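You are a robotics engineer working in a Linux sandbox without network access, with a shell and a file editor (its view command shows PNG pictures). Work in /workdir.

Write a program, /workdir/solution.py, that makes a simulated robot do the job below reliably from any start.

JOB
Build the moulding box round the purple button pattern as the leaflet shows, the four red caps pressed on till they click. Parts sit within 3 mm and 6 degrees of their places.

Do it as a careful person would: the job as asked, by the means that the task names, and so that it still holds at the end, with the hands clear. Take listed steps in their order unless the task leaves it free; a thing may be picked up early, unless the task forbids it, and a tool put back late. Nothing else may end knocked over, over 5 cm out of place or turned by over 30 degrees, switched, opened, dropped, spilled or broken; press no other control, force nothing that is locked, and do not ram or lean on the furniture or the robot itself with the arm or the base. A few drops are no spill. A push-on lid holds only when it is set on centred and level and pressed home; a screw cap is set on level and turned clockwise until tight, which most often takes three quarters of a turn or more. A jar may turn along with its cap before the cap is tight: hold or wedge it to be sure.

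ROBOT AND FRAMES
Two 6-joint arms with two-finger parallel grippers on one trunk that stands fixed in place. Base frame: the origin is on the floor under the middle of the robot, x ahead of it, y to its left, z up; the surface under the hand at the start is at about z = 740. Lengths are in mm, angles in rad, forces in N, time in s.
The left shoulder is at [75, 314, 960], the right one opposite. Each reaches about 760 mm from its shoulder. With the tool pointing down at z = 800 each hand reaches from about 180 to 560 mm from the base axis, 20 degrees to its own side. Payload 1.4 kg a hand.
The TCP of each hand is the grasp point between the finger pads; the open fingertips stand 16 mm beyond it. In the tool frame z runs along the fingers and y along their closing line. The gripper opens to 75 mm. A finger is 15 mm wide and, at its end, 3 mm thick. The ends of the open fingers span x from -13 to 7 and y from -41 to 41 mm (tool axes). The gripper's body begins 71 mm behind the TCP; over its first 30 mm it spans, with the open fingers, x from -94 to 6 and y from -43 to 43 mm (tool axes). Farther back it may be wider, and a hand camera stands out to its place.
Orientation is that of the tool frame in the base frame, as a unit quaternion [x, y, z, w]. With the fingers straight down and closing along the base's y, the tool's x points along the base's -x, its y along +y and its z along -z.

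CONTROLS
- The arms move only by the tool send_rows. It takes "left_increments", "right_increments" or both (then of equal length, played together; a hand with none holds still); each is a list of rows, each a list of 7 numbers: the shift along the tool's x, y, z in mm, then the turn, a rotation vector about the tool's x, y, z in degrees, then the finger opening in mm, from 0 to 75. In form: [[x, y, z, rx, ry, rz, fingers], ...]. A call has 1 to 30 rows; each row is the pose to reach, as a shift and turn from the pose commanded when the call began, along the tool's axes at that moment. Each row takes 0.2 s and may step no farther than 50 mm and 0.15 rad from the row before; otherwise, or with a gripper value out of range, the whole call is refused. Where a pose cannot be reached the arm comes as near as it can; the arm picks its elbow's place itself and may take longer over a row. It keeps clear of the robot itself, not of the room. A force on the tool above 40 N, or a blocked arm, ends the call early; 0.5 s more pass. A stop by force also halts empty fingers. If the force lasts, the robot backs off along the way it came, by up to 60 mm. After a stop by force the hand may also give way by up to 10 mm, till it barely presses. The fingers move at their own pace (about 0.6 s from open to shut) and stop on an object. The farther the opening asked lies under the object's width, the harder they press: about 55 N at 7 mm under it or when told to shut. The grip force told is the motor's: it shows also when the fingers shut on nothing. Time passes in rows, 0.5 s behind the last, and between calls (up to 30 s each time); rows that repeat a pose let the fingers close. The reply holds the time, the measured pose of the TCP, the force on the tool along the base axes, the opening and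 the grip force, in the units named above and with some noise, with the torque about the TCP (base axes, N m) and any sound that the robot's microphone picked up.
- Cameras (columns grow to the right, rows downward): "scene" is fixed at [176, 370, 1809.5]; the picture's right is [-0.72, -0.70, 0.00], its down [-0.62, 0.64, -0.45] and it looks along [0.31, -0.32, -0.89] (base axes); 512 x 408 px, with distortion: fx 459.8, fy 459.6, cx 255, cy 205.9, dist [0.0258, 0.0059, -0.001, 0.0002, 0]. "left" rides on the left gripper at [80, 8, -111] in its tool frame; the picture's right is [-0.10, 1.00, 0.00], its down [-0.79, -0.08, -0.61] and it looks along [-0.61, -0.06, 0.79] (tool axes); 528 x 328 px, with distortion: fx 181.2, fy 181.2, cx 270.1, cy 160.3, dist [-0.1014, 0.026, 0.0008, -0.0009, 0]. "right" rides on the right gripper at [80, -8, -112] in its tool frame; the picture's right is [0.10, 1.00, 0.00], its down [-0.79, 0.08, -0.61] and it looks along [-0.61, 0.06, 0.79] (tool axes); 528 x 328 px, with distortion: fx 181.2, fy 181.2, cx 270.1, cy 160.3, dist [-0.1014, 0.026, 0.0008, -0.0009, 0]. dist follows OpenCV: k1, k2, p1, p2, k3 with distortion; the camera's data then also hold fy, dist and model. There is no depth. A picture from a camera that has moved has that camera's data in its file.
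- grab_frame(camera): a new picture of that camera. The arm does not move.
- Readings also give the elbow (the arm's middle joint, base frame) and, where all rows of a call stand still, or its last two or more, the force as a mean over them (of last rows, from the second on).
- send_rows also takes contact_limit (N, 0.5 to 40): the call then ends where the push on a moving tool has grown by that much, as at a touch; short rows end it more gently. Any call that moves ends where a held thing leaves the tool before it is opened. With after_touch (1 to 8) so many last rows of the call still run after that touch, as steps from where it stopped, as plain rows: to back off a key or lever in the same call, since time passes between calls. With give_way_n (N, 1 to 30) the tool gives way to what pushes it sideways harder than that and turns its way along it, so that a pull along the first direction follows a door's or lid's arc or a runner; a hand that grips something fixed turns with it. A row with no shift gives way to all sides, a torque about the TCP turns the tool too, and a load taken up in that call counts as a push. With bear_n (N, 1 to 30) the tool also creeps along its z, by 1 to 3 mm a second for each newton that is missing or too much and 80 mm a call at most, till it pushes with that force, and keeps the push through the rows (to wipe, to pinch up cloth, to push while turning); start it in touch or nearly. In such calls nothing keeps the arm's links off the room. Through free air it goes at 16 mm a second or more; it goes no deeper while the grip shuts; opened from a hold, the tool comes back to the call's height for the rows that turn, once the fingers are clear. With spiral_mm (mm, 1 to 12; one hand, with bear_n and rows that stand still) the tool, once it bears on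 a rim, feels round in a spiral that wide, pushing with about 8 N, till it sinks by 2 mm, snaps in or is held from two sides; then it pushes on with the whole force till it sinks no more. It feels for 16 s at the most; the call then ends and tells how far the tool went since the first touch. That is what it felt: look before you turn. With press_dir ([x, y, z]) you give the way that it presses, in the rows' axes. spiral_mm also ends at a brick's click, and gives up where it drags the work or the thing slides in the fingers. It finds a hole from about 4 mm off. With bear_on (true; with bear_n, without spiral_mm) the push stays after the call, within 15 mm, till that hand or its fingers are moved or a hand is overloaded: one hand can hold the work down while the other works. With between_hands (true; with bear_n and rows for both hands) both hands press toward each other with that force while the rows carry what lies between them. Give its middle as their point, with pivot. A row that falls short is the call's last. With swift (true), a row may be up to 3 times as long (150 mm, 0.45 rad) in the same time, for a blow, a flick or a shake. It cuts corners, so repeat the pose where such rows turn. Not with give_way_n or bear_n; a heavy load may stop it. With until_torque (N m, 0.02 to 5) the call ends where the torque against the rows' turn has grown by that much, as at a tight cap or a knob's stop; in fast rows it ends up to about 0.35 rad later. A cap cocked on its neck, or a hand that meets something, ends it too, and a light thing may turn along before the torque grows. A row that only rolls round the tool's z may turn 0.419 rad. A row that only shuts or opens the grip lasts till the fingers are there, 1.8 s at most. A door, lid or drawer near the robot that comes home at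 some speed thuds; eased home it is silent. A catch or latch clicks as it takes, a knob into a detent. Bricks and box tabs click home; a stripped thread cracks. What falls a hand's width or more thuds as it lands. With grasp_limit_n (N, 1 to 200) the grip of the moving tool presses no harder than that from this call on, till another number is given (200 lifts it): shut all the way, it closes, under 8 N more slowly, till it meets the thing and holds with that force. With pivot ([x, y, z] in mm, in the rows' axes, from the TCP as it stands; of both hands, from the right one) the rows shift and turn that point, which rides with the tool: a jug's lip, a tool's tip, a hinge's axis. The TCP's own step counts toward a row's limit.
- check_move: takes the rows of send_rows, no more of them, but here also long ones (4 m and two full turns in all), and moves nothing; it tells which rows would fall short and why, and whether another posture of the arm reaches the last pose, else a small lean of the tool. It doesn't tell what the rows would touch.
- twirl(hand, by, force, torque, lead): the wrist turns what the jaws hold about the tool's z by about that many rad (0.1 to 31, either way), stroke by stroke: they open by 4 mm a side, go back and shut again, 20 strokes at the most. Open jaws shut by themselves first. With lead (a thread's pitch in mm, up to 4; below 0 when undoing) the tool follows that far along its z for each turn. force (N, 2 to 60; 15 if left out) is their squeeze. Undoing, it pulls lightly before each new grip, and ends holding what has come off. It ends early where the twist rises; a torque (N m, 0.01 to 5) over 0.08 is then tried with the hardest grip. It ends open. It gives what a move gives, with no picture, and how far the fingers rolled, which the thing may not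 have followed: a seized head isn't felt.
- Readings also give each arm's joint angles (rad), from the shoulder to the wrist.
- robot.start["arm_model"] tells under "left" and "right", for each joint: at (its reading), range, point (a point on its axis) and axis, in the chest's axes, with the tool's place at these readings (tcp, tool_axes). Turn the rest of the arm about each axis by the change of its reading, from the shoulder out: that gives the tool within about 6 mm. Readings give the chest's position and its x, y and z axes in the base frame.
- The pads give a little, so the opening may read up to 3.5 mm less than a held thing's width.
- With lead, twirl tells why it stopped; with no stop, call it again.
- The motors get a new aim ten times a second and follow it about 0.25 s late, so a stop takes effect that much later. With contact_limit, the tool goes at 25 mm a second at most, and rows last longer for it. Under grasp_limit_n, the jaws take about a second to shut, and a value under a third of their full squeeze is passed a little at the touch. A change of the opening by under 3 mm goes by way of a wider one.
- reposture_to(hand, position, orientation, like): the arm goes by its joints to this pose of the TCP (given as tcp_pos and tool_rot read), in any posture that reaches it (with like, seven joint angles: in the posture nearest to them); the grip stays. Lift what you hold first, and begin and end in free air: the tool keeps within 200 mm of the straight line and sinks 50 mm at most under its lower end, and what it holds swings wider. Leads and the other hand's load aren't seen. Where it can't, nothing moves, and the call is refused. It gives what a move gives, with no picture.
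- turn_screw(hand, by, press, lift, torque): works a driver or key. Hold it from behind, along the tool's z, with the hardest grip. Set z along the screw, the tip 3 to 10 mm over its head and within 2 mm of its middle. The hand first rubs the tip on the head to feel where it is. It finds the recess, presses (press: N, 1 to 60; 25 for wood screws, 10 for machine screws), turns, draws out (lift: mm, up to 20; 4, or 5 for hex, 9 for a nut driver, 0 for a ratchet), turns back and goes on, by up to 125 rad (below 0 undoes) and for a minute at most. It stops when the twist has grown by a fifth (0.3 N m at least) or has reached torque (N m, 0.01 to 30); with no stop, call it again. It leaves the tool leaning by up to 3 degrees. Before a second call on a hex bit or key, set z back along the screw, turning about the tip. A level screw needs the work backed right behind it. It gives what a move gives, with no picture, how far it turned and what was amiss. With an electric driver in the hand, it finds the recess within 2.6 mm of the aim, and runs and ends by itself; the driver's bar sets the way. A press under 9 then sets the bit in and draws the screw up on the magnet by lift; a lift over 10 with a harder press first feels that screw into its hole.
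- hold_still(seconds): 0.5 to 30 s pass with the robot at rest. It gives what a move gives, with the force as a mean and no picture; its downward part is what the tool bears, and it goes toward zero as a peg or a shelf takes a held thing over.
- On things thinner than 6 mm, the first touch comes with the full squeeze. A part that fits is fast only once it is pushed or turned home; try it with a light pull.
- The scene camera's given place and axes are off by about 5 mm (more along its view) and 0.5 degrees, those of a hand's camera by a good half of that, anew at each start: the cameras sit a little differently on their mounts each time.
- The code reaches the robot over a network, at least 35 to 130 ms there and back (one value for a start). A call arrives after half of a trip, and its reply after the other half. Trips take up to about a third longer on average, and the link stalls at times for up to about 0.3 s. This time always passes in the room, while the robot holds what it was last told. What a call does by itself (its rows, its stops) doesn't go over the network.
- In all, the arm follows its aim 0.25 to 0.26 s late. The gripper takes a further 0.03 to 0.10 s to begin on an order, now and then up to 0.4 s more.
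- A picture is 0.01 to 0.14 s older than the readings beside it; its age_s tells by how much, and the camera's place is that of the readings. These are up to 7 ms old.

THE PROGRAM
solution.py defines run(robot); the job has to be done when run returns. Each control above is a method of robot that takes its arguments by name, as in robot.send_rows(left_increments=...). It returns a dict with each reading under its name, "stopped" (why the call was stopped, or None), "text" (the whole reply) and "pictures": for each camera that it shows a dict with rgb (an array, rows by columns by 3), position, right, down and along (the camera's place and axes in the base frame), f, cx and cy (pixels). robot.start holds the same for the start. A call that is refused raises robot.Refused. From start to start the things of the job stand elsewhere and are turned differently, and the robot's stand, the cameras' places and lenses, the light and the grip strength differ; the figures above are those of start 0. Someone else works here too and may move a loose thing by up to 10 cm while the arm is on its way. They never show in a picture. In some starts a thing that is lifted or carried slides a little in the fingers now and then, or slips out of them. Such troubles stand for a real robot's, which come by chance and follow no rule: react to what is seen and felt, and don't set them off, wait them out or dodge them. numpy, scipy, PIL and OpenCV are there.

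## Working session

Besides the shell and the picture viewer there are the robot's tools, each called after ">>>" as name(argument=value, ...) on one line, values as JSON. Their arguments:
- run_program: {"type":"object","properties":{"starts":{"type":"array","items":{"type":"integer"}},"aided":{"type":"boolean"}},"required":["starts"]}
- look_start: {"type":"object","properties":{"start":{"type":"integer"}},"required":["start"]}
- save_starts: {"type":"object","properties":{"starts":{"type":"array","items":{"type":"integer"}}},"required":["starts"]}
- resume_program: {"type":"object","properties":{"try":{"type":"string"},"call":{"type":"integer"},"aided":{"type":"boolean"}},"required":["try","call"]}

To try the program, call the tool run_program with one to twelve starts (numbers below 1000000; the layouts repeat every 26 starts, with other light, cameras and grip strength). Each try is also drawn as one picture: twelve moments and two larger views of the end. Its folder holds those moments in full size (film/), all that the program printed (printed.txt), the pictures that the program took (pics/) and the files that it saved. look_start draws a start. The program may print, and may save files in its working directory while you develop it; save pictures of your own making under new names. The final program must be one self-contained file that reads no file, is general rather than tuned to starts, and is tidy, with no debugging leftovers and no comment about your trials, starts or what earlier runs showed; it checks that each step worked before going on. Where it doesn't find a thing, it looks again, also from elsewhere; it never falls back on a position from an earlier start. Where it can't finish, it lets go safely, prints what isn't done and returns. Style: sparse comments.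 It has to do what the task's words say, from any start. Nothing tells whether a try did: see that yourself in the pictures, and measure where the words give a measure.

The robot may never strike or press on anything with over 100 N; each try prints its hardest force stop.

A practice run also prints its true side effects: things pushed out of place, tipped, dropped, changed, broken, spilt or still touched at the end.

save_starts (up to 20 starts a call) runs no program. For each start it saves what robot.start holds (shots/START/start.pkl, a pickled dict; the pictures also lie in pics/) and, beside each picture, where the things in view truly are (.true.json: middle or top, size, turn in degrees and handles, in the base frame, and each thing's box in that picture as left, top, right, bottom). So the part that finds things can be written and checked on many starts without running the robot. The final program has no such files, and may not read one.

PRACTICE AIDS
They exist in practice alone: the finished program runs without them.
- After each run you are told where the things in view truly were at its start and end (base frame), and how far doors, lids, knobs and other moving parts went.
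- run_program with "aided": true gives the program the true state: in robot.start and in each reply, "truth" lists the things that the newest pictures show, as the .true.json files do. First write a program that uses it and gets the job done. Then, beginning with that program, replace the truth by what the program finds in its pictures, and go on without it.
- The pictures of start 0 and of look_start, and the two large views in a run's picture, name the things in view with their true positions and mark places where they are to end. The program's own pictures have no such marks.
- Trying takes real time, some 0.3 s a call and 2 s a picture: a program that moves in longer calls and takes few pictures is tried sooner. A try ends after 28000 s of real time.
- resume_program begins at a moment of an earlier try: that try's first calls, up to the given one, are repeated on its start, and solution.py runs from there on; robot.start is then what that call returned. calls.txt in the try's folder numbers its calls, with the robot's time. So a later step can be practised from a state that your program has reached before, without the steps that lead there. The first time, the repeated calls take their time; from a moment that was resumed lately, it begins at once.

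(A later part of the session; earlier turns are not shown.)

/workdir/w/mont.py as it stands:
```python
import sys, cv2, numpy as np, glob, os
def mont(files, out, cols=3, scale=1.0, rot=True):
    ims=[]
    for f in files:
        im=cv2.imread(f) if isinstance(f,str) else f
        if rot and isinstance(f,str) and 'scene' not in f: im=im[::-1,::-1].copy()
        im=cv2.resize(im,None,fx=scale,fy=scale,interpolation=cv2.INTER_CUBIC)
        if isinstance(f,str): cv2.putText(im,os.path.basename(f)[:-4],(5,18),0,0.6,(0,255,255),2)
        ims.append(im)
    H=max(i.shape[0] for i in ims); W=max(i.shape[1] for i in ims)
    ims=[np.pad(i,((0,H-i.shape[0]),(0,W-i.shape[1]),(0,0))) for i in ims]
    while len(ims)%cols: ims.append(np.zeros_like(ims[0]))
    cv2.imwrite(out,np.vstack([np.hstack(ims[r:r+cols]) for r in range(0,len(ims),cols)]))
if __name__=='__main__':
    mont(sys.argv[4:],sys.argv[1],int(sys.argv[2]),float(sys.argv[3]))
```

View /workdir/runs/037_start178/film.png

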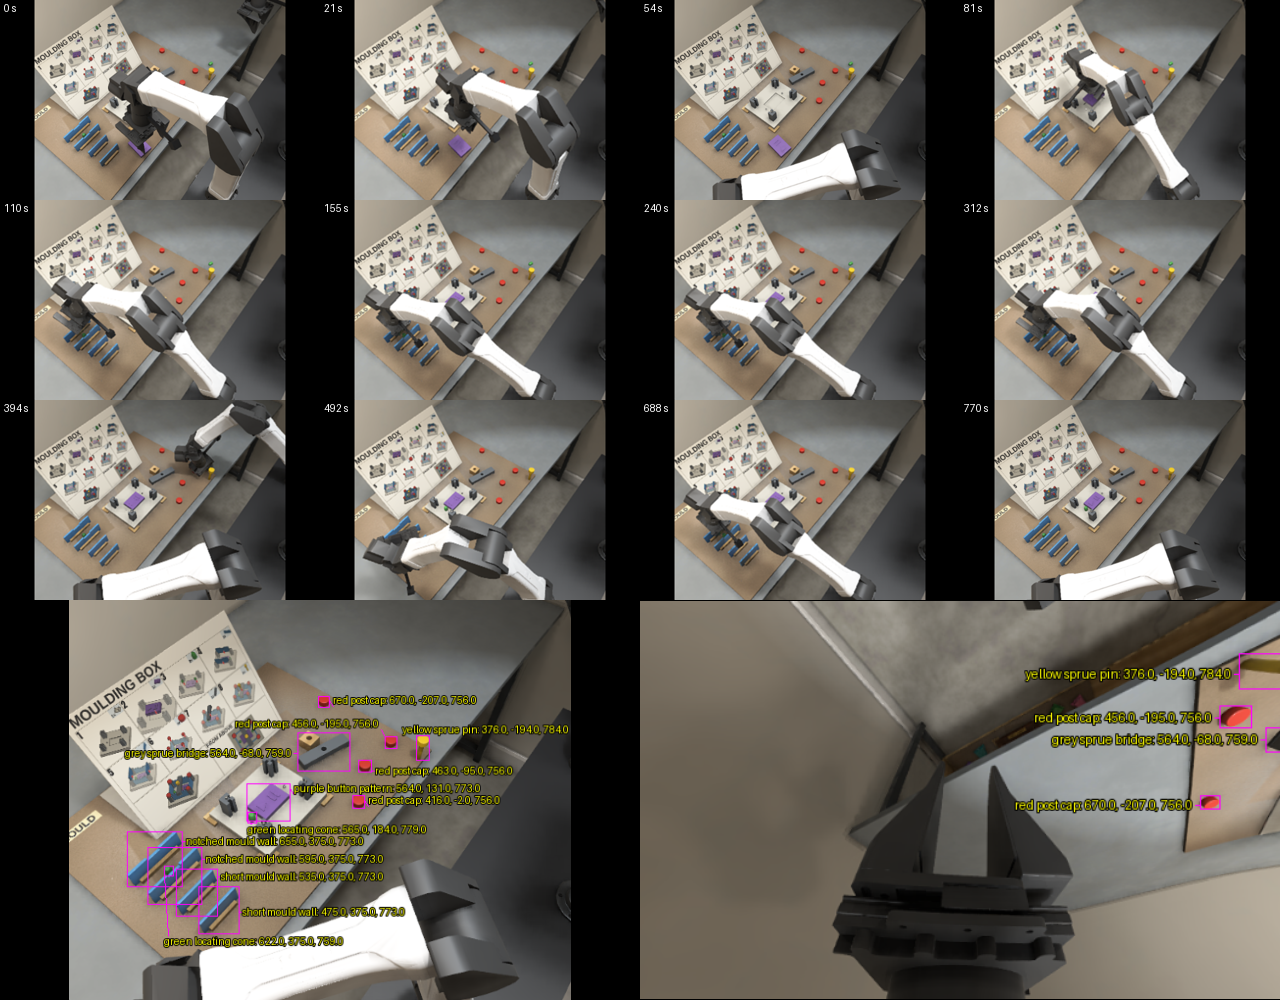

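```bash
cd /workdir; cat src/8_plan.py src/3_kit.py
```

```text
# ---------------------------------------------------------------- planning

BULK = np.array([(0, 0, 0), (-94, 0, -65), (95, 0, -100), (-41, -85, -166), (-41, 85, -166), (-125, 0, -166)], float)
CHEST = (885, 930), (183, 130)  # at two heights, how far ahead of the robot's middle the hand must stay


def rocked(tools, pivots, ways, slants=1.0):
    """Each tool pose raised, turned across and about its closing line and twisted, in each way: ways x poses."""
    closing = tools[..., :3, 1]
    rises, rolls, pitches, twists = (np.reshape(column, (-1,) + (1,) * closing.ndim) for column in np.transpose(ways))
    vectors = np.radians(rolls * slants * unit(np.cross(Z, closing)) + pitches * closing)
    R = Rotation.from_rotvec((twists * Z + 0 * closing).reshape(-1, 3), True) * Rotation.from_rotvec(vectors.reshape(-1, 3))
    R = R.as_matrix().reshape(vectors.shape + (3,))
    motions = np.zeros(vectors.shape[:-1] + (4, 4))
    motions[..., :3, :3], motions[..., 3, 3] = R, 1
    motions[..., :3, 3] = pivots - (R @ pivots[..., None])[..., 0] + rises * Z
    return motions @ tools


def reach_cost(arm, tools, rise, leniency=0.0, fussy=0.3, slope=0.45):
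    """What speaks against these tool poses and those just above them; infinite out of reach."""
    cost = np.full(tools.shape[:-2], np.inf)
    usable = (tools[..., 2, 2] < -0.3) & (np.abs(tools[..., 2, 1]) < slope)
    low = tools[usable]
    high = low.copy()
    high[:, 2, 3] += np.broadcast_to(rise, usable.shape)[usable]
    q = arm.rough_joints(low)
    slack = np.minimum(arm.kin.slack(q), arm.kin.slack(arm.rough_joints(high)) + 0.02) + leniency
    cost[usable] = np.where(slack > 0.08, (np.maximum(0.22 - slack, 0) / 0.07) ** 2, np.inf) + 3 * (1 + low[:, 2, 2])
    cost[usable] += fussy * (np.maximum(1.15 - q[:, 2], 0) / 0.25) ** 2
    bulk = placed(inverse(arm.calibration.stand) @ low, BULK)
    ahead = (bulk[..., 0] - np.interp(bulk[..., 2], *CHEST)).min(1)
    cost[usable] += np.where(ahead > 0, np.maximum(15 - ahead, 0) / 6, np.inf)
    for pose, penalty in arm.barred:
        near = np.linalg.norm(placed(low, BULK) - apply(pose, BULK), axis=-1).max(1) < 45
        cost[usable] += np.where(near, penalty, 0)
    return cost


def tightness(room):
    return np.where(room > 0, 2.5 * np.exp(-np.abs(room) / 1.5), np.inf)


def room_cost(arm, tools, opening, ground, leniency=0.0):
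    hand, needed = hand_points(round(opening))
    rooms = []
    for some in np.array_split(tools, 1 + len(tools) // 100):
        points = placed(some, hand)
        near_robot = (apply(inverse(arm.calibration.stand), points)[..., 0] < 130) & (points[..., 2] < 50)
        rooms.append((np.where(near_robot, -9, ground.clearance(points)) - needed).min(-1))
    return tightness(np.concatenate(rooms) + leniency)


def sight_line(arm):
    return PINCH + (arm.mount[:3, 3] - PINCH) * np.linspace(0.15, 0.75, 12)[:, None]


def sight_cost(arm, tools, ground):
    """What speaks against poses at which something stands between the camera and the fingertips."""
    return 3 * np.clip(1 - ground.clearance(placed(tools, sight_line(arm))).min(-1) / 8, 0, 1.5)


def cheapest(arm, tools, cost, openings, ground, leniency=0.0):
    """Of several tool poses for each grasp (ways x grasps), the best one that has room, and its cost."""
    tools, cost = tools.reshape(-1, len(openings), 4, 4), cost.reshape(-1, len(openings))
    finite = np.isfinite(cost)
    tried = finite & (cost.argsort(0).argsort(0) < 2000 // max(finite.any(0).sum(), 1) + 3)
    total = np.full(cost.shape, np.inf)
    for opening in np.unique(openings):
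        some = tried & (openings == opening)
        total[some] = cost[some] + room_cost(arm, tools[some], opening, ground, leniency)
    total[tried] += sight_cost(arm, tools[tried], ground)
    return tools[total.argmin(0), np.arange(len(openings))], total.min(0)


def takings(arm, part, choice, ground, twists=(0,)):
    """For each grasp, the tool pose that takes the part where it lies, and the cost.

    With a twist the jaws, wide open, stand across the part at that angle and turn it as they shut.
    """
    kind, (grasps, widths, costs, slants) = part.kind, choice
    tools = (part.pose @ kind.spins[:None if kind.round else 1])[:, None] @ grasps
    ways = np.array(list(itertools.product([0], [0] if kind.round else np.linspace(-1, 1, 9), [0], twists)))
    tools = rocked(tools, tools[..., :3, :3] @ PINCH + tools[..., :3, 3], ways, slants[:, None])
    shares, twisted = np.abs(ways.T[[1, 3], :, None, None])
    aslant = (shares * slants) ** 2 * 3 / np.maximum(slants, 8) ** 2 + shares * slants / 8 + twisted / 15
    cost = reach_cost(arm, tools, 25, part.leniency / 100) + aslant + 4 * tools[..., 2, 1] ** 2 + costs
    if any(twists):
        cost[..., np.abs(grasps[:, 0, 1]) > 0.5] = np.inf
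        return cheapest(arm, tools, cost, 0 * widths + 75, Ground([part.body()], ground), part.leniency / 2)
    return cheapest(arm, tools, cost, widths + 7, ground, part.leniency)


def seatings(arm, kind, seat, grasps, widths, ground, leniency=0.0):
    """For each grasp, the tool pose at which the part is let go in its seat, and the cost."""
    ways, costs = kind.lets * [1.0, 1, 1, 0], kind.lets[:, 3, None, None]
    ways[:, 0] += np.abs(kind.points[:, 1]).max() * np.sin(np.radians(np.hypot(ways[:, 1], ways[:, 2])))
    tools = rocked((seat @ kind.spins)[:, None] @ grasps, seat[:3, 3], ways)
    cost = reach_cost(arm, tools, (kind.entry + 5 - kind.lets[:, 0])[:, None, None], leniency / 30, 1.0)
    too_flat = (np.maximum(tools[..., 2, 2] + 0.62, 0) / 0.06) ** 2
    return cheapest(arm, tools, 1.5 * cost + costs + too_flat, widths + 4, ground, leniency)


def set_downs(kind, ground, stands):
    """Poses in which a part can be left to wait, their costs, and for each the poses that it then counts as."""
    spots = np.array(list(itertools.product(range(-170, 101, 15), range(-340, 341, 15), [0])))
    around = np.array([turn(Z, a) @ X * r for a in range(0, 360, 12) for r in np.linspace(0, kind.radius + 12, 9)])
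    near, far = (ground.height.ravel()[ground.cells(spots[:, None] + around * s)] for s in (1, 1 + 45 / kind.radius))
    taken = (np.abs(near) > 0.5).mean(1)
    free, crowding, chosen = taken == taken.min(), (far > 10).mean(1) + 20 * taken, []
    for i in np.argsort(crowding + RNG.random(len(spots)) / 50):
        if free[i] and all(norm(spots[i] - spots[k]) > 55 for k in chosen):
            chosen.append(i)
    flat = Ground([Body(Shape([box((-99, 99), (-99, 99), (TABLE, 0), "board")]))])
    rests = [(np.eye(4), {"pin": 4, "short wall": 6, "notched wall": 6}.get(kind.name, 0), 0)]
    if kind.round:
        lying = angle(settled(kind, frame(R=turn(Y, -90)) @ frame(-kind.middle), flat)[:3, 2], Z)
        tilts = [(-lying, 2, 1)] + [(-14, 1.5, 0), (14, 1.5, 0)] * (kind.name != "pin")
        tilts += [(-lying - 12, 6, 1)] * (kind.name == "cap" and not stands)
        rests += [(dropped(kind, frame(R=turn(Y, tilt)), flat), cost, ends_as) for tilt, cost, ends_as in tilts]
    elif kind.name in RACKS or not stands:
        for axis, tilt in itertools.product([X] if kind.name in RACKS else [X, Y], (-90, 90)):
            rests.append((dropped(kind, frame(R=turn(axis, tilt)) @ frame(-kind.middle), flat), 9, len(rests)))
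    options = []
    for i in chosen[:20]:
        first = len(options)
        for (pose, cost, ends_as), k in itertools.product(rests, range(24)):
            alike = first + 24 * ends_as + (np.arange(24) if kind.round and ends_as == 0 else np.full(24, k))
            options.append((frame(spots[i], turn(Z, 15 * k)) @ pose, cost + 6 * crowding[i], alike))
    for (x, half), y, yaw in itertools.product(RAILS, range(-90, 91, 15), (-90, 90)) if kind.name in RACKS else ():
        pose, overlap = frame((x, RACK_Y + y, 0), turn(Z, yaw)), half + kind.points[:, 0].max() - abs(y)
        if overlap > 20 and ground.lift(apply(pose, kind.points * [1.1, 0, 1])) < 0.5:
            options.append((pose, abs(y) / 60, np.full(24, len(options))))
    return tuple(map(np.array, zip(*options)))


def clear_of(kind, pose, points):
    return (kind.shape.clearance(apply(inverse(pose), points), 9) > 7).all()


def meetings(arm):
    """Tool poses, high over the near side of the bench, in which an arm can hold a part out to the other."""
    inward = -1 if arm.side == "left" else 1
    choices = itertools.product((390, 450), range(0, 121, 20), range(15, 61, 15), range(-180, 180, 15))
    return arm.calibration.stand @ np.array([frame((x, 0, 950), tool_down(inward * azimuth, lean, roll))
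                                             for x, azimuth, lean, roll in choices])


def hands_apart(tools, openings, other_opening):
    """The room between a hand at the origin and others, while each comes in or draws back along its fingers."""
    shape = Shape(finger_solids(other_opening) + [PALM] + WRIST.solids)
    rooms = []
    for tool, opening in zip(tools, openings):
        points = apply(tool, hand_points(round(opening))[0][::3])
        rooms.append(shape.clearance(np.vstack([points, points - 30 * tool[:3, 2], points + 30 * Z]), 20).min())
    return np.array(rooms)


class Route:
    """The cheapest way to bring a part to its seat, with set-downs for a new grasp or the other arm if need be.

    With no seat, any set-down that keeps clear of the given points will do. With regrasp, a set-down comes first.
    A fallen part that one hand can't stand up is passed to the other in the air.
    """

    HOP, DEAR = 6.0, 20.0

    def __init__(self, arms, part, ground, seat=None, keep_clear=np.zeros((0, 3)), regrasp=False):
        self.arms, self.part, self.kind, self.ground = arms, part, part.kind, ground
        self.seat, self.keep_clear, self.grasps = seat, keep_clear, self.kind.grasps
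        self.regrasp = regrasp or self.kind.name == "pattern" and not part.upright
        self.astray = part.fell or over_base(part.middle) or not (part.upright or self.kind.round)
        if self.astray:
            spare = self.kind.spare_grasps
            costs = np.min([takings(arm, part, spare, ground)[1] for arm in arms], axis=0)
            some = np.argsort(costs + 4 * RNG.random(len(costs)))[:min(np.isfinite(costs).sum(), 150)]
            self.grasps = Grasps(*(np.concatenate([usual, more[some]]) for usual, more in zip(self.grasps, spare)))
        grasps, widths = self.grasps[:2]
        self.direct = np.array([np.inf * widths if seat is None else seatings(arm, self.kind, seat, grasps, widths, ground)[1]
                                for arm in arms])

    def stops(self):
        """The set-down poses, the cost of going on from each, and the cost of going on with each arm and grasp."""
        kind, (grasps, widths, grip_costs, _) = self.kind, self.grasps
        poses, base, alike = set_downs(kind, self.ground, self.part.upright)
        table = np.full((len(self.arms), len(poses), len(grasps)), np.inf, np.float32)
        hands = [hand_points(round(width + 7)) for width in widths]
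        for up in np.unique(poses[:, 2].round(3), axis=0):
            floor = tightness(np.array([(points @ (up @ g)[:3] + up @ g[:, 3] - needed).min()
                                        for g, (points, needed) in zip(grasps, hands)]))
            rows, columns = np.flatnonzero((poses[:, 2].round(3) == up).all(1)), np.flatnonzero(np.isfinite(floor))
            for (k, arm), some in itertools.product(enumerate(self.arms), np.array_split(rows, 8)):
                table[k][np.ix_(some, columns)] = reach_cost(arm, poses[some, None] @ grasps[columns], 25) + floor[columns]
        if self.seat is None:
            onward = np.where([clear_of(kind, pose, self.keep_clear) for pose in poses], base, np.inf)
            return poses, onward, (table + onward[:, None]).min(1)
        via = np.inf
        for _ in range(3):
            onward = (table + (np.minimum(self.direct, via) + grip_costs)[:, None]).min((0, 2))[alike].min(1) + base + self.HOP
            via = (table + onward[:, None]).min(1)
        return poses, onward, via if self.regrasp else np.minimum(self.direct, via)

    def first_grasp(self, ground=None):
        """(cost, arm, tool pose, index of the grasp) with which to begin."""
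        ground = ground or self.ground
        tools, costs = map(np.array, zip(*[takings(arm, self.part, self.grasps, ground) for arm in self.arms]))
        if (self.kind.name == "bridge" or self.part.fell and not self.kind.round) and (costs + self.direct).min() > 5:
            for k, arm in enumerate(self.arms):
                others, twisted = takings(arm, self.part, self.grasps, ground, (-40, -20, 20, 40))
                tools[k][twisted < costs[k]], costs[k] = others[twisted < costs[k]], np.minimum(costs[k], twisted)
        total = costs + self.direct
        if self.regrasp or total.min() > costs.min() + self.HOP + 2:
            total = costs + self.stops[2]
        cheap = np.argsort(costs, None)[:30:4] if self.astray and not self.kind.round else np.zeros(0, int)
        for k, grasp in zip(*np.unravel_index(cheap, costs.shape)):
            if costs[k, grasp] + self.DEAR < total.min():
                passed = self.handover(self.arms[k], *(column[grasp] for column in self.grasps[:2]))[0]
                total[k, grasp] = min(total[k, grasp], costs[k, grasp] + passed)
        k, grasp = np.unravel_index(total.argmin(), total.shape)
        return total[k, grasp], self.arms[k], tools[k, grasp], grasp

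    def release(self, arm, grasp, width):
        """(cost, tool pose, whether that is the seat) for the part as it is held."""
        best = (np.inf, self.part.pose @ grasp, False)
        if self.seat is not None and not self.regrasp:
            tools, costs = seatings(arm, self.kind, self.seat, grasp[None], np.array([width]), self.ground, 1.0)
            best = (costs[0], tools[0], True) if np.isfinite(costs[0]) else best
        if best[0] > self.HOP + 4:
            poses, onward, _ = self.stops
            spins = heading(grasp[:3, 1]) + np.array([-90, 90]) if self.kind.round else [0]
            tools = np.concatenate([poses @ frame(R=turn(Z, -spin)) @ grasp for spin in spins])
            cost = reach_cost(arm, tools, 25, 0.03) + np.tile(onward, len(spins))
            some = np.argsort(cost)[:300]
            cost = cost[some] + room_cost(arm, tools[some], width + 7, self.ground, 1.0)
            if cost.min() < best[0] - 2:
                best = (cost.min(), tools[some[cost.argmin()]], False)
        return best

    def handover(self, giver, grasp, width):
        """(cost, the giver's tool pose, the other arm's grasp, its width) for passing on the part as it is held."""
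        k, (grasps, widths, grip_costs, _) = int(giver is self.arms[0]), self.grasps
        others, onward = inverse(grasp) @ grasps, self.stops[2][k] + 2 * grip_costs
        usable = np.flatnonzero(np.isfinite(onward) & (others[:, 2, 2] < 0.55))
        room = hands_apart(others[usable], widths[usable] + 20, width + 12)
< truncated lines 248-281 >
...     cost += Route.HOP * len(group)
            if cost < min(options)[0]:
                hand = apply(tool, np.vstack([hand_points(round(route.grasps.widths[grasp] + 10))[0], sight_line(arm)]))
                if not any(clear_of(other.kind, other.pose, hand) for other in group):
                    asides = [Route(arms, other, bench.ground(other), None, hand) for other in group]
                    costs = [aside.first_grasp()[0] for aside in asides]
                    options.append((cost + sum(costs) / 2, len(options), asides[np.argmin(costs)]))
    return min(options)[2] if np.isfinite(min(options)[0]) else None


def shoved(part, point, step, ground):
    """The poses that a part goes through as a fingertip pushes it step by step, until it runs into something."""
    kind, poses = part.kind, [part.pose]
    limit = max(ground.lift(apply(part.pose, kind.points)), 0) + 3
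    for at in point + np.arange(12)[:, None] * step:
        lever = np.cross(Z, at - apply(poses[-1], kind.middle))
        spin = lever @ step / (lever @ lever + 0.3 * kind.radius ** 2)
        moved = [pivoted(at, np.r_[step, turned * Z]) @ poses[-1] for turned in (spin, 0)]
        moved = [pose for pose in moved if ground.lift(apply(pose, kind.points)) < limit]
        if not moved or angle(moved[0][:3, 0], part.pose[:3, 0]) > 45:
            break
        if (np.abs(apply(moved[0], kind.middle)) > np.maximum(np.abs(part.middle), (170, 340, 999))).any():
            break
        poses.append(moved[0])
    return poses


def stroke(arm, part, point, step, count, ground):
    """(cost, tool poses) for the shut fingers to come up to a point of the part and go on by so many steps at most."""
    hand, around = hand_points(0)[0], Ground([part.body()], ground)
    level = max(ground.height.ravel()[ground.cells(point - step * np.linspace(0, 2.5, 9)[:, None])].max() + 1.5, point[2] - 7)
    outward = heading(point - apply(arm.calibration.stand, arm.kin.base))
    choices = itertools.product((-30, 0, 30), range(0, 61, 10), range(-90, 91, 45))
    tools = np.array([frame(point, tool_down(outward + off, lean, roll)) for off, lean, roll in choices])
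    tools = tools @ frame(-TIP_CORNERS.mean(0))
    tools[:, 2, 3] += level - placed(tools, hand)[..., 2].min(1)
    tools = np.array([frame(k * step) for k in range(-2, count + 1)])[:, None] @ tools
    cost = reach_cost(arm, tools, 25, 0.03)
    cost[np.isfinite(cost)] += room_cost(arm, tools[np.isfinite(cost)], 0, ground, 0.5)
    cost[0] += room_cost(arm, tools[0], 0, around, 0.5)
    cost = np.maximum.accumulate(cost)
    length = np.isfinite(cost).any(1).sum()
    if length < 4 or level > around.height.ravel()[around.cells(point + step / 3)] - 2.5:
        return np.inf, []
    return cost[length - 1].min(), tools[:length, cost[length - 1].argmin()]


def best_shove(arms, part, ground):
    """(arm, tool poses, the part's likely pose) for pushing a part to where it can be grasped; None if it can't be pushed."""
    kind, points, options = part.kind, apply(part.pose, part.kind.points), []
    few = Grasps(*(column[::3] for column in kind.grasps))
    for degrees, share in itertools.product(range(0, 360, 45), [0.5] if kind.round else np.linspace(0.1, 0.9, 5)):
        way, across, _ = turn(Z, heading(part.pose[:3, 0]) + degrees).T
        line = (points @ across).min() + share * np.ptp(points @ across)
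        point = points[np.argmin(points @ way + 2 * np.abs(points @ across - line))]
        poses = shoved(part, point, 8 * way, ground)
        cost, k, tools = min((cost, k, tools) for k, arm in enumerate(arms)
                             for cost, tools in [stroke(arm, part, point, 8 * way, len(poses) - 1, ground)])
        if np.isfinite(cost):
            after = Part(kind, settled(kind, poses[len(tools) - 3], ground))
            cost += min(20, *(takings(arm, after, few, ground, twists)[1].min() for arm in arms for twists in ([0], [-35, 35])))
            options.append((cost + after.middle[0] / 15 - len(tools) / 3 + 4 * RNG.random(), len(options),
                            arms[k], tools, after.pose))
    return min(options)[2:] if options else None


# ---------------------------------------------------------------- the kit
# All places are in the base's frame: its middle at board level, x toward the leaflet, y toward the wall racks.

BENCH_LEVEL, TABLE, PLATE, POCKET, POST, STUD, WALL, NOTCH = 748.5, -8.5, 20.0, 15.3, 68.0, 6.8, 47.5, 40.7
POSTS = [(52, 68), (52, -68), (-52, 68), (-52, -68)]
PEGS = [(0, 54), (0, -54)]
RACKS, RACK_Y, RAIL = {"short wall": (-90, -30), "notched wall": (30, 90)}, 245, 11.8
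RAILS = [(-90, 34.8), (-30, 34.8), (30, 49.9), (90, 49.9)]
RELIEF = [[(-29, -11), (-29, 11), (-9, 0)]] + [[(x, -11), (x, 11), (x + 7, 11), (x + 7, -11)] for x in (8, 20)]
PINCH, TIP_CORNERS = np.array([0, 0, 9.0]), np.array([(5.7, 0, 15.3), (-6, 0, 15.3)])
PAD = np.array([(x, 0, z) for z in range(-21, 16, 3) for x in range(-15, 6, 2) if x > 0.93 * z - 20.5])
QUARTERS = list(itertools.product((-1, 1), (-1, 1)))


def board_shape():
    solids = [box((-199.6, 329.1), (-369.3, 369.3), (TABLE, 0), "board"),
              box((-230, 700), (-800, 800), (-40, TABLE), "table", marked=False),
              box((27.1, 62.9), (-217.9, -182.1), (0, 25.9), "wood"),
              Solid([(x + d, y, z) for x, z in ((132.2, 6.2), (283.1, 268.4)) for y in (-209.7, 209.7) for d in (0, 2)],
                    "paper")]
    for s, t in QUARTERS:
        solids.append(box((s * 85.9, s * 95.4), (t * 75.8, t * 110.4), (0, 7.85), "wood"))
        solids.append(box((s * 60.8, s * 95.4), (t * 100.8, t * 110.4), (0, 7.85), "wood"))
    for (x, half), s in itertools.product(RAILS, (-1, 1)):
        solids.append(box((x + s * 3.7, x + s * 11.3), (RACK_Y - half, RACK_Y + half), (0, RAIL), "wood"))
    return Shape(solids)


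def base_shape():
    def peg(x, y, z):
        return lathe([(3, z), (3, z + STUD - 1.5), (1.8, z + STUD)], "steel", (x, y, 0), 8, marked=False)

    long, wide, half, slot = 99.87, 84.85, 11.87, 3.5
    solids = [box((-wide, wide), (-long, long), (0, POCKET), "plate")] + [peg(x, y, PLATE) for x, y in PEGS]
    for s in (-1, 1):
        solids.append(box((s * 27.8, s * wide), (-long, long), (0, PLATE), "plate"))
        solids.append(box((-wide, wide), (s * 40.8, s * long), (0, PLATE), "plate"))
    for x, y in POSTS:
        solids.append(peg(x, y, POST))
        for along_x, along_y in (((-4.9, half),) * 2, ((slot, half), (-half, half)), ((-half, half), (slot, half)),
                                 ((-half, -slot),) * 2):
            solids.append(box(x + np.sign(x) * np.array(along_x), y + np.sign(y) * np.array(along_y),
                              (PLATE, POST), "post"))
    return Shape(solids)


def finger_solids(width):
    slices = [(15.3, 3.0, -6, -0.2), (-8.8, 7.0, -28.3, 0.7), (-50, 24, -60, 2.2), (-62, 27, -94, 2.2)]
    return [Solid([(x, s * (width / 2 + y), z) for z, outer, back, inner in slices[i:i + 2]
                   for x in (5.7, back) for y in (inner, outer)], "finger", marked=i < 2)
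            for i in range(3) for s in (-1, 1)]


PALM = box((-94, 8), (-50, 50), (-170, -62), "finger", marked=False)
HAND_CAMERA = [box((66, 102), (-24, 24), (-134, -96), "finger", 8, False),
               box((8, 80), (-12, 12), (-165, -112), "finger", 4, False)]


@functools.lru_cache(None)
def hand_shape(half_millimetres):
    return Shape(finger_solids(half_millimetres / 2) + [PALM])


@functools.lru_cache(None)
def hand_points(width):
    """Points on the hand, with the room that each should keep."""
    spacings = [4, 4, 9, 9, 18, 18, 25, 12, 20]
    points = np.vstack([s.skin(d) for s, d in zip(finger_solids(width) + [PALM] + HAND_CAMERA, spacings)])
    return points, np.interp(-points[:, 2], [0, 60], [1.0, 5.0])


def leanings(axis, step):
    """Orientations of the tool all round a closing line."""
    z = Y if axis[2] else -Z
    return [turn(y, lean) @ np.array([np.cross(y, z), y, z]).T for lean in range(-180, 180, step) for y in (axis, -axis)]


Grasps = collections.namedtuple("Grasps", "poses widths costs slants")


class Kind:
    """A sort of part. Its frame stands in the middle of its foot, with x along its length.

    grips: (centre, closing axis, width, degrees that the jaws may be aslant, cost). A centre off the middle plane is
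    for a wall that lies on that face, and tells where the fingertips' lowest corner goes.
    entry: the height from which it is let into its seat. lets: (height, roll, pitch, cost) at which it may be let go.
    """

    def __init__(self, name, solids, middle, spins, rests, grips, entry, lets):
        self.name, self.shape, self.middle = name, Shape(solids), np.array([0, 0, middle])
        self.grips, self.entry = grips, entry
        self.colour = STUFF[solids[0].stuff]
        self.radius = np.linalg.norm(self.shape.corners - self.middle, axis=1).max()
        self.round = spins > 2
        self.points = np.vstack([s.skin(min(6, self.radius / 4)) for s in solids if s.marked]
                                + [self.shape.corners] * (name in RACKS))
        self.spins = np.array([frame(R=turn(Z, a)) for a in np.arange(spins) * 360 / spins])
        self.rests = [np.eye(3)] + [turn(axis, degrees) for axis, degrees in rests]
        self.lets = np.unique(np.vstack([np.array([(0, 0, 0, 0)] + lets) * [1, s, s, 1] for s in (-1, 1)]), axis=0)

    def admits(self, grasp, width):
        """Whether the opened hand keeps clear of the part."""
        points, room = hand_points(round(width + 6))
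        return all((self.shape.clearance(apply(grasp, points[some]), 8) > room[some]).all()
                   for some in (slice(0, None, 9), slice(None)))

    def padded(self, grasp, width, slack=0.0):
        """How many points of the pad that has fewer lie on the part."""
        pads = np.vstack([PAD + s * (width / 2 - 1) * Y for s in (-1, 1)])
        return (self.shape.clearance(apply(grasp, pads), 9) < slack).reshape(2, -1).sum(1).min()

    def grasps(self):
        """The tool poses, in the part's frame, that the grips allow."""
        rows = []
        for centre, axis, width, slant, cost in self.grips:
            face = np.sign(centre[1]) * Y
            for R in leanings(axis, 6):
                pose = frame(centre, R) @ frame(-TIP_CORNERS[np.argmax(TIP_CORNERS @ (face @ R))] if face.any() else -PINCH)
                if (not face.any() or face @ R[:, 2] > 0.55) and self.admits(pose, width):
                    rows.append((pose, width, cost, slant))
        return Grasps(*map(np.array, zip(*rows)))

    def spare_grasps(self):
        """Tool poses all over the part, for when it has fallen awkwardly."""
        rows = []
        for solid, axis in itertools.product(self.shape.solids, [Y] if self.round else [X, Y, Z]):
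            size = np.ptp(solid.corners, axis=0)
            width = size @ axis
            if width > 60 or not solid.marked or STUFF[solid.stuff] != self.colour:
                continue
            steps = [np.linspace(-s / 2, s / 2, 1 + (s > 0) * (2 + int(s / 20))) for s in size * (1 - axis)]
            for spot, R, depth in itertools.product(itertools.product(*steps), leanings(axis, 15), (1, 7)):
                pose = frame(solid.centre + spot, R) @ frame(depth * Z - TIP_CORNERS.mean(0))
                hold, pinch = self.padded(pose, width), apply(pose, PINCH)
                if hold > 3 and not (self.round and abs(pinch[0]) > 4.5) and self.admits(pose, width):
                    play = sum(3 * (self.padded(pose @ frame(-back * Z), width) > 3) for back in (3, 6, 9))
                    slant = np.clip(math.degrees(2 * play / width), 2, 20)
                    rows.append((pose, width, 3 + 30 / hold + norm(pinch - self.middle) / 20, slant))
        return Grasps(*map(np.array, zip(*rows)))


def kit():
    over, sides = (X, 180), [(X, 90), (X, -90)]
    relief = [Solid([(x, y, z) for x, y in ring for z in (16, 18)], "purple", False) for ring in RELIEF]
    thick, faces, ears = (-2.87, 2.87), (-1.3, 1.3), (-39.25, 39.25)
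    wall_lets, pitches = [(8, 0, 0, 0.6), (16, 0, 0, 1), (16, 2, 0, 1.6), (24, 2, 0, 3)], [(0, 0, 5, 1), (0, 0, 10, 3)]
    kinds = [
        Kind("pattern", [box((-39.95, 39.95), (-26.95, 26.95), (0, 16), "purple", 0.7)] + relief, 8, 1, [over] + sides,
             [((x, 0, z), Y, 54, 10, abs(x) / 30 + (z > 14) * 0.3) for x in (-24, -12, 0, 12, 24) for z in (14, 16)],
             PLATE - POCKET, [(0, 4, 0, 0.7), (0, 8, 0, 2), (0, 12, 0, 4)]),
        Kind("cone", [lathe([(7.87, 0), (7.87, 12.6), (5.25, 19.25), (4.4, 19.9)], "green")], 10, 36, [sides[0], over],
             [((x, 0, z), Y, 16, 12, cost)
              for x, z, cost in ((0, 8, 0.5), (0, 11, 0), (0, 13, 0.3), (0, 15, 1), (0, 17, 2), (3.5, 9, 2))],
             STUD, pitches + [(2.5, 0, 0, 1), (2.5, 0, 5, 2)]),
        Kind("notched wall", [box((-62.5, 62.5), thick, (0, NOTCH), "blue", 0.6)]
             + [box((s * 15.9, s * 62.5), thick, (0, WALL), "blue", 0.6) for s in (-1, 1)], 23, 2, sides + [over],
             [((x, 0, z), Y, 6, 18, abs(x) / 40 + (z > 30) * 0.2) for x in (-24, -12, 0, 12, 24) for z in (29, 36)]
             + [((x, 0, z), X, 46.5, 3, 1.2 + (z - 50) / 2) for x in ears for z in (48.7, 50, 50.7)]
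             + [((x, y, z), X, 46.5, 2, z - 40) for x in ears for y in faces for z in (45, 46.7, 48.3)]
             + [((x, y, WALL / 2), Z, WALL, 2, 2) for x in (-30, 30) for y in faces],
             POST - PLATE, wall_lets),
        Kind("short wall", [box((-46.4, 46.4), thick, (0, WALL), "blue", 0.7)], 23.7, 2, [sides[0], (Y, 90)],
             [((x, 0, z), Y, 6, 18, abs(x) / 40 + (z - 36) / 20) for x in range(-30, 31, 10) for z in (36, 43)]
             + [((x, y, WALL / 2), Z, WALL, 2, 2) for x in (-30, -10, 10, 30) for y in faces],
             POST - PLATE, wall_lets),
        Kind("cap", [lathe([(13.8, 0), (13.8, 12.9), (12.8, 13.9)], "red")], 7, 36, [over, sides[0]],
             [((0, 0, z), Y, 28, 12, cost) for z, cost in ((3, 1), (7, 0.6), (11, 0), (12.5, 0.4))], STUD, pitches),
        Kind("bridge", [box((-66.2, 66.2), (-15, 15), (4, 20.4), "grey")]
             + [box((s * 57.1, s * 66.2), (-15, 15), (0, 20.4), "grey") for s in (-1, 1)]
             + [lathe([(6.8, 3.9), (6.8, 20.5)], "hole", facets=16)], 12, 2, sides + [over],
             [((x, 0, z), Y, 30, 24, abs(x) / 30 + (z - 14) / 10) for x in (-30, -15, 0, 15, 30) for z in (14, 18)],
             WALL - NOTCH, [(0, 5, 0, 1), (0, 10, 0, 3)]),
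        Kind("pin", [lathe([(3.95, 0), (5.75, 3), (5.75, 51)], "yellow", facets=16),
                     lathe([(5.75, 50.5), (12.7, 58.2), (12.7, 70.8), (12, 71.5)], "yellow")], 52, 36, [sides[0], over],
             [((0, 0, z), Y, 26, 12, cost) for z, cost in ((66, 0), (68, 0.3))], 45, [(10, 0, 0, 0.5), (20, 0, 0, 1)]),
    ]
    return {kind.name: kind for kind in kinds}


BOARD, BASE, KINDS = board_shape(), base_shape(), kit()
```

```bash
cd /workdir; sh w/r.sh 037_start178 67 96 "xxxx" 220 | head -90; cat w/v3.py | head -60; sed -n 246,283p src/8_plan.py
```

```text
[67 98s] look left q 0.97 870 [ 0.58  0.22  0.21  0.05 -0.04  0.02] sd [0.12 0.07 0.05 0.04 0.04 0.03]
[67 98s] relief 2.78 21 [ 0.37 -0.    0.11  0.29  0.16  0.34 -0.36]
[67 98s] CHECK pattern 1.00 1.00 99 [ 0.58 -0.55  0.39] [-0.55  0.21 -0.55  0.36  0.07 -0.12] [2.12 2.   2.  ]
[67 98s] ===== cone
[67 98s] STUDY cone [ 56.7  244.94  10.02]
[71 113s] look left q 0.90 663 [-0.5   0.54  0.01  0.07  0.04  0.  ] sd [0.13 0.26 0.16 0.04 0.05 0.04]
[74 118s] look left q 0.90 730 [-0.25  0.4   1.08  0.26  0.15 -0.21] sd [0.14 0.16 0.22 0.03 0.06 0.03]
[74 118s]   identify cone 3 -0.03 [0. 0.] [ 56.7  244.94  10.02] 0.00
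[74 118s]   identify cone 6 -0.06 [0. 0.] [ 56.7  244.94  10.02] 0.00
[74 118s]   identify cone 3 -0.10 [0. 0.] [ 56.7  244.94  10.02] 0.00
[74 118s]   identify cone 9 -0.09 [0. 0.] [ 56.7  244.94  10.02] 0.00
[74 118s]   identify cone 8 -0.15 [0. 0.] [ 56.7  244.94  10.02] 0.00
[74 118s] FETCH cone left 2.00 [ 56.7  244.94  10.02] lean 24.00 opening 23 rise 24.97
[77 130s] look left q 0.87 665 [-0.01  0.07 -0.46  0.03 -0.02  0.05] sd [0.13 0.23 0.15 0.04 0.06 0.04]
[77 130s] locate cone 0 0.00 [0. 0. 0. 0. 0. 0.] [ 56.7  244.94  10.02] 0.00
[77 130s] locate cone 0 0.00 [0. 0. 0. 0. 0. 0.] [ 56.7  244.94  10.02] 0.00
[77 130s] locate cone 0 0.00 [0. 0. 0. 0. 0. 0.] [ 56.7  244.94  10.02] 0.00
[77 130s] locate cone 0 0.00 [0. 0. 0. 0. 0. 0.] [ 56.7  244.94  10.02] 0.00
[77 130s]   colour 0.00 0.00
[77 130s] STUDY cone [ 56.7  244.94  10.02]
[80 139s] look left q 0.90 681 [ 0.02 -0.36 -0.12 -0.05 -0.    0.02] sd [0.12 0.24 0.15 0.04 0.05 0.04]
[83 145s] look left q 0.89 753 [-0.28  0.08  0.46  0.07  0.09 -0.14] sd [0.13 0.15 0.2  0.03 0.06 0.03]
[83 145s]   identify cone 3 -0.03 [0. 0.] [ 56.7  244.94  10.02] 0.00
[83 145s]   identify cone 6 -0.06 [0. 0.] [ 56.7  244.94  10.02] 0.00
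[83 145s]   identify cone 3 -0.10 [0. 0.] [ 56.7  244.94  10.02] 0.00
[83 145s]   identify cone 9 -0.09 [0. 0.] [ 56.7  244.94  10.02] 0.00
[83 145s]   identify cone 8 -0.15 [0. 0.] [ 56.7  244.94  10.02] 0.00
[83 145s] FETCH cone left 2.00 [ 56.7  244.94  10.02] lean 24.00 opening 23 rise 24.97
[86 156s] look left q 0.86 686 [-0.16  0.19 -0.14  0.07 -0.    0.01] sd [0.13 0.23 0.15 0.04 0.06 0.04]
[86 156s] locate cone 0 0.00 [0. 0. 0. 0. 0. 0.] [ 56.7  244.94  10.02] 0.00
[86 156s] locate cone 0 0.00 [0. 0. 0. 0. 0. 0.] [ 56.7  244.94  10.02] 0.00
[86 156s] locate cone 0 0.00 [0. 0. 0. 0. 0. 0.] [ 56.7  244.94  10.02] 0.00
[86 156s] locate cone 0 0.00 [0. 0. 0. 0. 0. 0.] [ 56.7  244.94  10.02] 0.00
[86 156s]   colour 0.00 0.01
[86 156s] STUDY cone [ 56.7  244.94  10.02]
[89 167s] look left q 0.90 683 [ 0.04 -0.02 -0.01 -0.07  0.01  0.02] sd [0.12 0.24 0.15 0.04 0.05 0.04]
[92 172s] look left q 0.90 764 [-0.29  0.04  0.15  0.01  0.09 -0.09] sd [0.13 0.15 0.2  0.03 0.06 0.03]
[92 172s]   identify cone 3 -0.03 [0. 0.] [ 56.7  244.94  10.02] 0.00
[92 172s]   identify cone 6 -0.06 [0. 0.] [ 56.7  244.94  10.02] 0.00
[92 172s]   identify cone 3 -0.10 [0. 0.] [ 56.7  244.94  10.02] 0.00
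[92 172s]   identify cone 9 -0.09 [0. 0.] [ 56.7  244.94  10.02] 0.00
[92 172s]   identify cone 8 -0.15 [0. 0.] [ 56.7  244.94  10.02] 0.00
[92 172s] FETCH cone left 2.00 [ 56.7  244.94  10.02] lean 24.00 opening 23 rise 24.97
[95 184s] look left q 0.87 683 [-0.2   0.05 -0.38  0.03  0.02  0.05] sd [0.13 0.23 0.15 0.04 0.06 0.04]
[95 184s] locate cone 0 0.00 [0. 0. 0. 0. 0. 0.] [ 56.7  244.94  10.02] 0.00
[95 184s] locate cone 0 0.00 [0. 0. 0. 0. 0. 0.] [ 56.7  244.94  10.02] 0.00
[95 184s] locate cone 0 0.00 [0. 0. 0. 0. 0. 0.] [ 56.7  244.94  10.02] 0.00
[95 184s] locate cone 0 0.00 [0. 0. 0. 0. 0. 0.] [ 56.7  244.94  10.02] 0.00
[95 184s]   colour 0.00 0.02
[95 184s] STUDY cone [ 56.7  244.94  10.02]
"""v3.py scale half cols run:call[:p|o|b] ..."""
exec(open('/workdir/w/dev.py').read())
s,half,cols=map(int,sys.argv[1:4]); ims=[]; R={}
for a in sys.argv[4:]:
    name,n,*m=a.split(':'); m=m[0] if m else 'b'
    if name not in R: R={name:Run(name)}
    for o in ([False] if 'p' in m else [True] if 'o' in m else [False,True]): ims.append(R[name].view(int(n),s,half,None,o,'h' in m))
mont(ims,'/workdir/w/a.png',cols)
        usable = np.flatnonzero(np.isfinite(onward) & (others[:, 2, 2] < 0.55))
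        room = hands_apart(others[usable], widths[usable] + 20, width + 12)
        usable, room = usable[room > 5], room[room > 5]
        tools = meetings(giver)
        cost = reach_cost(giver, tools, 0, slope=1)
        tools, cost = tools[cost < 5], cost[cost < 5]
        if not len(usable) or not len(tools):
            return np.inf, None, None, None
        takers = tools[:, None] @ others[usable]
        facing = np.sign(apply(self.arms[k].calibration.stand, self.arms[k].kin.base)[1] - tools[0, 1, 3])
        cost = cost[:, None] + reach_cost(self.arms[k], takers, 0, slope=1) + onward[usable] + (20 - room) / 5
        cost[(takers[..., 1, 2] * facing > -0.15) | (tools[:, None, 1, 2] * facing < 0.15)] = np.inf
        i, j = np.unravel_index(cost.argmin(), cost.shape)
        return cost[i, j] + 2 * self.HOP, tools[i], grasps[usable[j]], widths[usable[j]]


def next_route(arms, bench, parts, seat):
    """The route to take next: that of a part astray on the base, of one for the seat, or of another that is in its way."""
    for part in bench.standing():
        if part.seat is None and over_base(part.middle):
            route = Route(arms, part, bench.ground(part), seat if part in parts else None, regrasp=True)
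            if np.isfinite(route.first_grasp()[0]):
                return route
    options = []
    for part in parts:
        route = Route(arms, part, bench.ground(part), seat)
        options.append((route.first_grasp()[0], len(options), route))
    for _, _, route in options[:] if min(options)[0] > 9 else ():
        part = route.part
        near = [p for p in bench.standing(part) if p.seat is None and norm(p.middle - part.middle) < 130 + p.kind.radius]
        near = sorted(near, key=lambda p: norm(p.middle - part.middle) - p.kind.radius)[:4]
        for group in [*itertools.combinations(near, 1), *itertools.combinations(near[:3], 2)]:
            if Route.HOP * len(group) + 2 > min(options)[0]:
                break
            cost, arm, tool, grasp = route.first_grasp(bench.ground(part, *group))
            cost += Route.HOP * len(group)
            if cost < min(options)[0]:
                hand = apply(tool, np.vstack([hand_points(round(route.grasps.widths[grasp] + 10))[0], sight_line(arm)]))
```

```bash
cd /workdir; export OMP_NUM_THREADS=1; cat w/dev.py; python3 w/v3.py 2 160 2 037_start178:71:b 037_start178:74:b 037_start178:77:b; for r in 018_start22 019_start48 021_start74; do echo $r; grep -E "=====|FETCH|NO ROUTE|STUDY|DELIVER" runs/$r/trace.txt | head -22 | cut -c1-150; done
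```

```text
import pickle, sys, time, glob, json, os
sys.path.insert(0,'/workdir/w')
for f in sorted(glob.glob('/workdir/src/[1-9x]*_*.py'), key=lambda f: f.replace('x_log', '8x')):
    if '/ex' not in f: exec(compile(open(f).read(),f,'exec'))
np.set_printoptions(precision=2,suppress=True,linewidth=200)
def shots(run):
    L=pickle.load(open(f'/workdir/runs/{run}/log.pkl','rb')); out=[]
    K={h:Kinematics(L[0]['arm_model'][h],L[0]['chest position']) for h in SIDES}
    mount={h:inverse(K[h].pose(K[h].joints_of(L[0],h)))@Picture(L[0]['pictures'][h]).read for h in SIDES}
    for r in L:
        if 'time_s' in r: last=r
        for c,d in r['pictures'].items():
            p=Picture(d); p.cam=c; p.reply=last; p.tag=r['tag']; p.truth=r.get('truth'); p.data=d
            if c!='scene': p.width=last[c+'_width']; p.mount=mount[c]; p.kin=K[c]; p.q=K[c].joints_of(last,c); p.qc=r.get('qc',{}).get(c)
            out.append(p)
    return out
def overlay(p,bodies,s=3,at=None,half=60,gamma=0.8,flip=True):
    E=Edges(p,bodies,2); off,ok=E.find(p,2)
    im=cv2.resize((255*(np.clip(p.raw,0,255)/255)**gamma).astype(np.uint8)[:,:,::-1],None,fx=s,fy=s,interpolation=cv2.INTER_CUBIC)
    for i,(u,t) in enumerate(zip(E.uv,E.tangent)):
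        c=(0,255,0) if ok[i] and abs(off[i])<0.7 else (0,0,255)
        a,b=((u+0.5+k*0.5*t)*s-0.5 for k in (-1,1))
        cv2.line(im,tuple(int(v*16) for v in a),tuple(int(v*16) for v in b),c,1,cv2.LINE_AA,4)
    if at is not None: im=cv2.getRectSubPix(im,(2*half*s,2*half*s),tuple(float(round(v)) for v in p.pixels(np.array(at,float))*s))
    return im[::-1,::-1].copy() if flip and p.size[0]>520 else im
from mont import mont
LAY=pickle.load(open('/workdir/w/layouts.pkl','rb'))
def origin_of(th): return np.array(min([t['centre'] for t in th if 'notched' in t['name']]))-[30,245,24]
def kind_of(name):
    n=name.split()
    return KINDS.get(n[-1]) or (KINDS[n[0]+' wall'] if n[-1]=='wall' else None)
def true_parts(i):
    th=LAY[i%26]; b=origin_of(th); out=[]
    for t in th:
        k=kind_of(t['name'])
        if k is None: continue
        c=np.array(t['centre'])-b; R=turn(Z,t['yaw']+(90 if k.name=='bridge' else 0)); h=k.shape.corners[:,2].max()/2
        if t['tilt']>50: R=turn(Z,40*i)@turn(X,90)
        elif t['tilt']>10: R=turn(X if abs(c[1])>360 else -Y,t['tilt'])
        p=Part(k,frame(c,R)@frame((0,0,-h))); p.tilt=t['tilt']; out.append(p)
    return b,out
class Run:
    def __init__(self,name):
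        self.log,self.kept=pickle.load(open(f'/workdir/runs/{name}/log.pkl','rb')); self.name=name
        self.first=0
        for f in glob.glob(f'/workdir/runs/{name}/first_*'): self.first=int(f.split('_')[-1])
    def pic(self,n):
        k=self.kept.get(n); r=self.log[n-self.first][2]; d=list(r['pictures'].values())[0]
        if k is None: return Picture(d)
        p=Picture(d,k['balance'] if k['balance'] is not None else (1,1,1)); p.pose=k['pose']; p.k=k; p.truth=r.get('truth')
        if k['side']:
            p.tool=k.get('true_tool',k['tool']); p.robot=[Body(hand_shape(round(2*k['opening'])),p.tool)]
            p.held=k['held'] and Body(KINDS[k['held'][0]].shape,p.tool@k['held'][1],True)
        else: p.held=None
        p.parts=[Body(KINDS[n].shape,T,True) for n,T,s in k['parts'] if T is not None]
        p.names=[n for n,T,s in k['parts'] if T is not None]
        return p
    def view(self,n,s=3,half=70,at=None,over=True,hand=False):
        p=self.pic(n)
        if n not in self.kept: return cv2.resize(np.uint8(p.raw)[:,:,::-1],None,fx=s,fy=s)
        B=[Body(BOARD,marked=True),Body(BASE,marked=True)]+p.parts+[Body(b.shape,b.pose,hand) for b in p.robot]+([p.held] if p.held else [])
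        if at is None and half: at=apply(p.tool,[0,0,22])
        if over: im=overlay(p,B,s,at,half)
        else:
            im=cv2.resize((255*(np.clip(p.raw,0,255)/255)**0.8).astype(np.uint8)[:,:,::-1],None,fx=s,fy=s,interpolation=cv2.INTER_CUBIC)
            if at is not None: im=cv2.getRectSubPix(im,(2*half*s,2*half*s),tuple(float(round(v)) for v in p.pixels(np.array(at,float))*s))
            im=im[::-1,::-1].copy() if p.size[0]>520 else im
        cv2.putText(im,str(n),(4,16),0,0.6,(0,255,255),2); return im
018_start22
[25 57s] ===== pattern
[25 57s] FETCH pattern left 2.75 [-150.44  143.69    8.01] lean 24.00 opening 72 rise 22.07
[36 83s] DELIVER True [ 0.    0.   17.18] tilt 4.00 lean 24.30 depth 4.66
[60 111s] ===== cone
019_start48
[25 58s] ===== pattern
[25 58s] FETCH pattern left 2.80 [-149.75  143.28    8.01] lean 24.00 opening 72 rise 22.07
[36 87s] DELIVER True [ 0.    0.   17.18] tilt 4.00 lean 24.25 depth 4.66
[60 119s] ===== cone
[60 119s] FETCH cone left 8.91 [ 56.6  245.07  10.01] lean 24.00 opening 34 rise 24.97
[69 148s] FETCH notched wall left 1.49 [ 30. 245.  23.] lean 18.00 opening 64.50 rise 20
[81 183s] DELIVER False [-90. 200.   0.] tilt 0.00 lean 17.85 depth 11.80
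[332 471s] DELIVER False [-30. 200.   0.] tilt 0.00 lean 14.57 depth 11.80
[742 962s] DELIVER False [-30. 200.   0.] tilt 0.00 lean 18.33 depth 11.80
[1203 1531s] DELIVER False [-30. 200.   0.] tilt 0.00 lean 21.94 depth 11.80
[1355 1740s] DELIVER False [ 30. 245.   0.] tilt 0.00 lean 17.15 depth 11.80
[1466 1895s] FETCH notched wall left 1.51 [ 30.11 249.34  23.09] lean 23.80 opening 64.50 rise 20
[1495 1959s] DELIVER False [-30. 200.   0.] tilt 0.00 lean 22.78 depth 11.80
[1750 2299s] DELIVER False [-30. 200.   0.] tilt 0.00 lean 18.03 depth 11.80
[1919 2525s] DELIVER False [-30. 185.   0.] tilt 0.00 lean 8.37 depth 11.80
[1981 2608s] DELIVER False [-90. 200.   0.] tilt 0.00 lean 4.68 depth 11.80
[2391 3072s] DELIVER False [-90. 200.   0.] tilt 0.00 lean 8.74 depth 11.80
[2494 3211s] DELIVER False [-90. 200.   0.] tilt 0.00 lean 2.34 depth 11.80
[2751 3521s] DELIVER False [-90. 200.   0.] tilt 0.00 lean 5.53 depth 11.80
[2957 3768s] DELIVER False [-90. 200.   0.] tilt 0.00 lean 9.92 depth 11.80
[3009 3820s] FETCH cone left 3.68 [ 55.21 245.32  10.01] lean 30.00 opening 30 rise 27.21
[3011 3836s] FETCH cone left 3.67 [ 63.84 245.11  10.01] lean 30.02 opening 23 rise 27.21
021_start74
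[25 57s] ===== pattern
[25 57s] FETCH pattern left 3.70 [-150.82  143.22    7.94] lean 12.03 opening 72 rise 21.46
[28 84s] FETCH pattern left 2.80 [-150.78  143.14    7.83] lean 24.09 opening 72 rise 22.21
[38 101s] DELIVER True [-0.    0.   17.18] tilt 4.00 lean 24.04 depth 4.66
[53 124s] ===== cone
[53 124s] STUDY cone [ 56.8  244.64   9.99]
[58 158s] FETCH cone left 10.25 [ 56.8  244.64   9.99] lean 24.00 opening 23 rise 24.98
[60 181s] STUDY cone [ 56.8  244.64   9.99]
[64 207s] FETCH cone left 12.24 [ 56.75 244.36  10.01] lean 24.00 opening 23 rise 24.97
[75 239s] DELIVER True [ 0. 54. 20.] tilt 0.00 lean 23.84 depth 6.80
[94 264s] ===== cone
[94 264s] STUDY cone [-140.41 -416.65   -1.03]
[101 295s] FETCH cone right 16.37 [-141.12 -416.85   -0.03] lean 30.19 opening 23 rise 28.25
[132 347s] DELIVER True [  0.   -54.    23.19] tilt 5.00 lean 55.91 depth 4.30
[223 466s] DELIVER False [-170.   -205.      1.92] tilt 14.00 lean 46.91 depth 0
[235 490s] FETCH cone left 2.40 [-171.83 -202.7    10.07] lean 23.99 opening 34 rise 28.97
[250 524s] DELIVER True [  0. -54.  20.] tilt 0.00 lean 23.93 depth 6.80
[273 553s] ===== notched wall
[273 553s] FETCH notched wall left 4.27 [ 29.95 244.94  23.12] lean 29.64 opening 64.50 rise 20
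[286 574s] DELIVER True [52. -0. 36.] tilt 0.00 lean 29.91 depth 32.00
[318 610s] ===== notched wall
[318 610s] FETCH notched wall left 4.33 [ 89.76 244.75  22.82] lean 30.41 opening 64.50 rise 20
```

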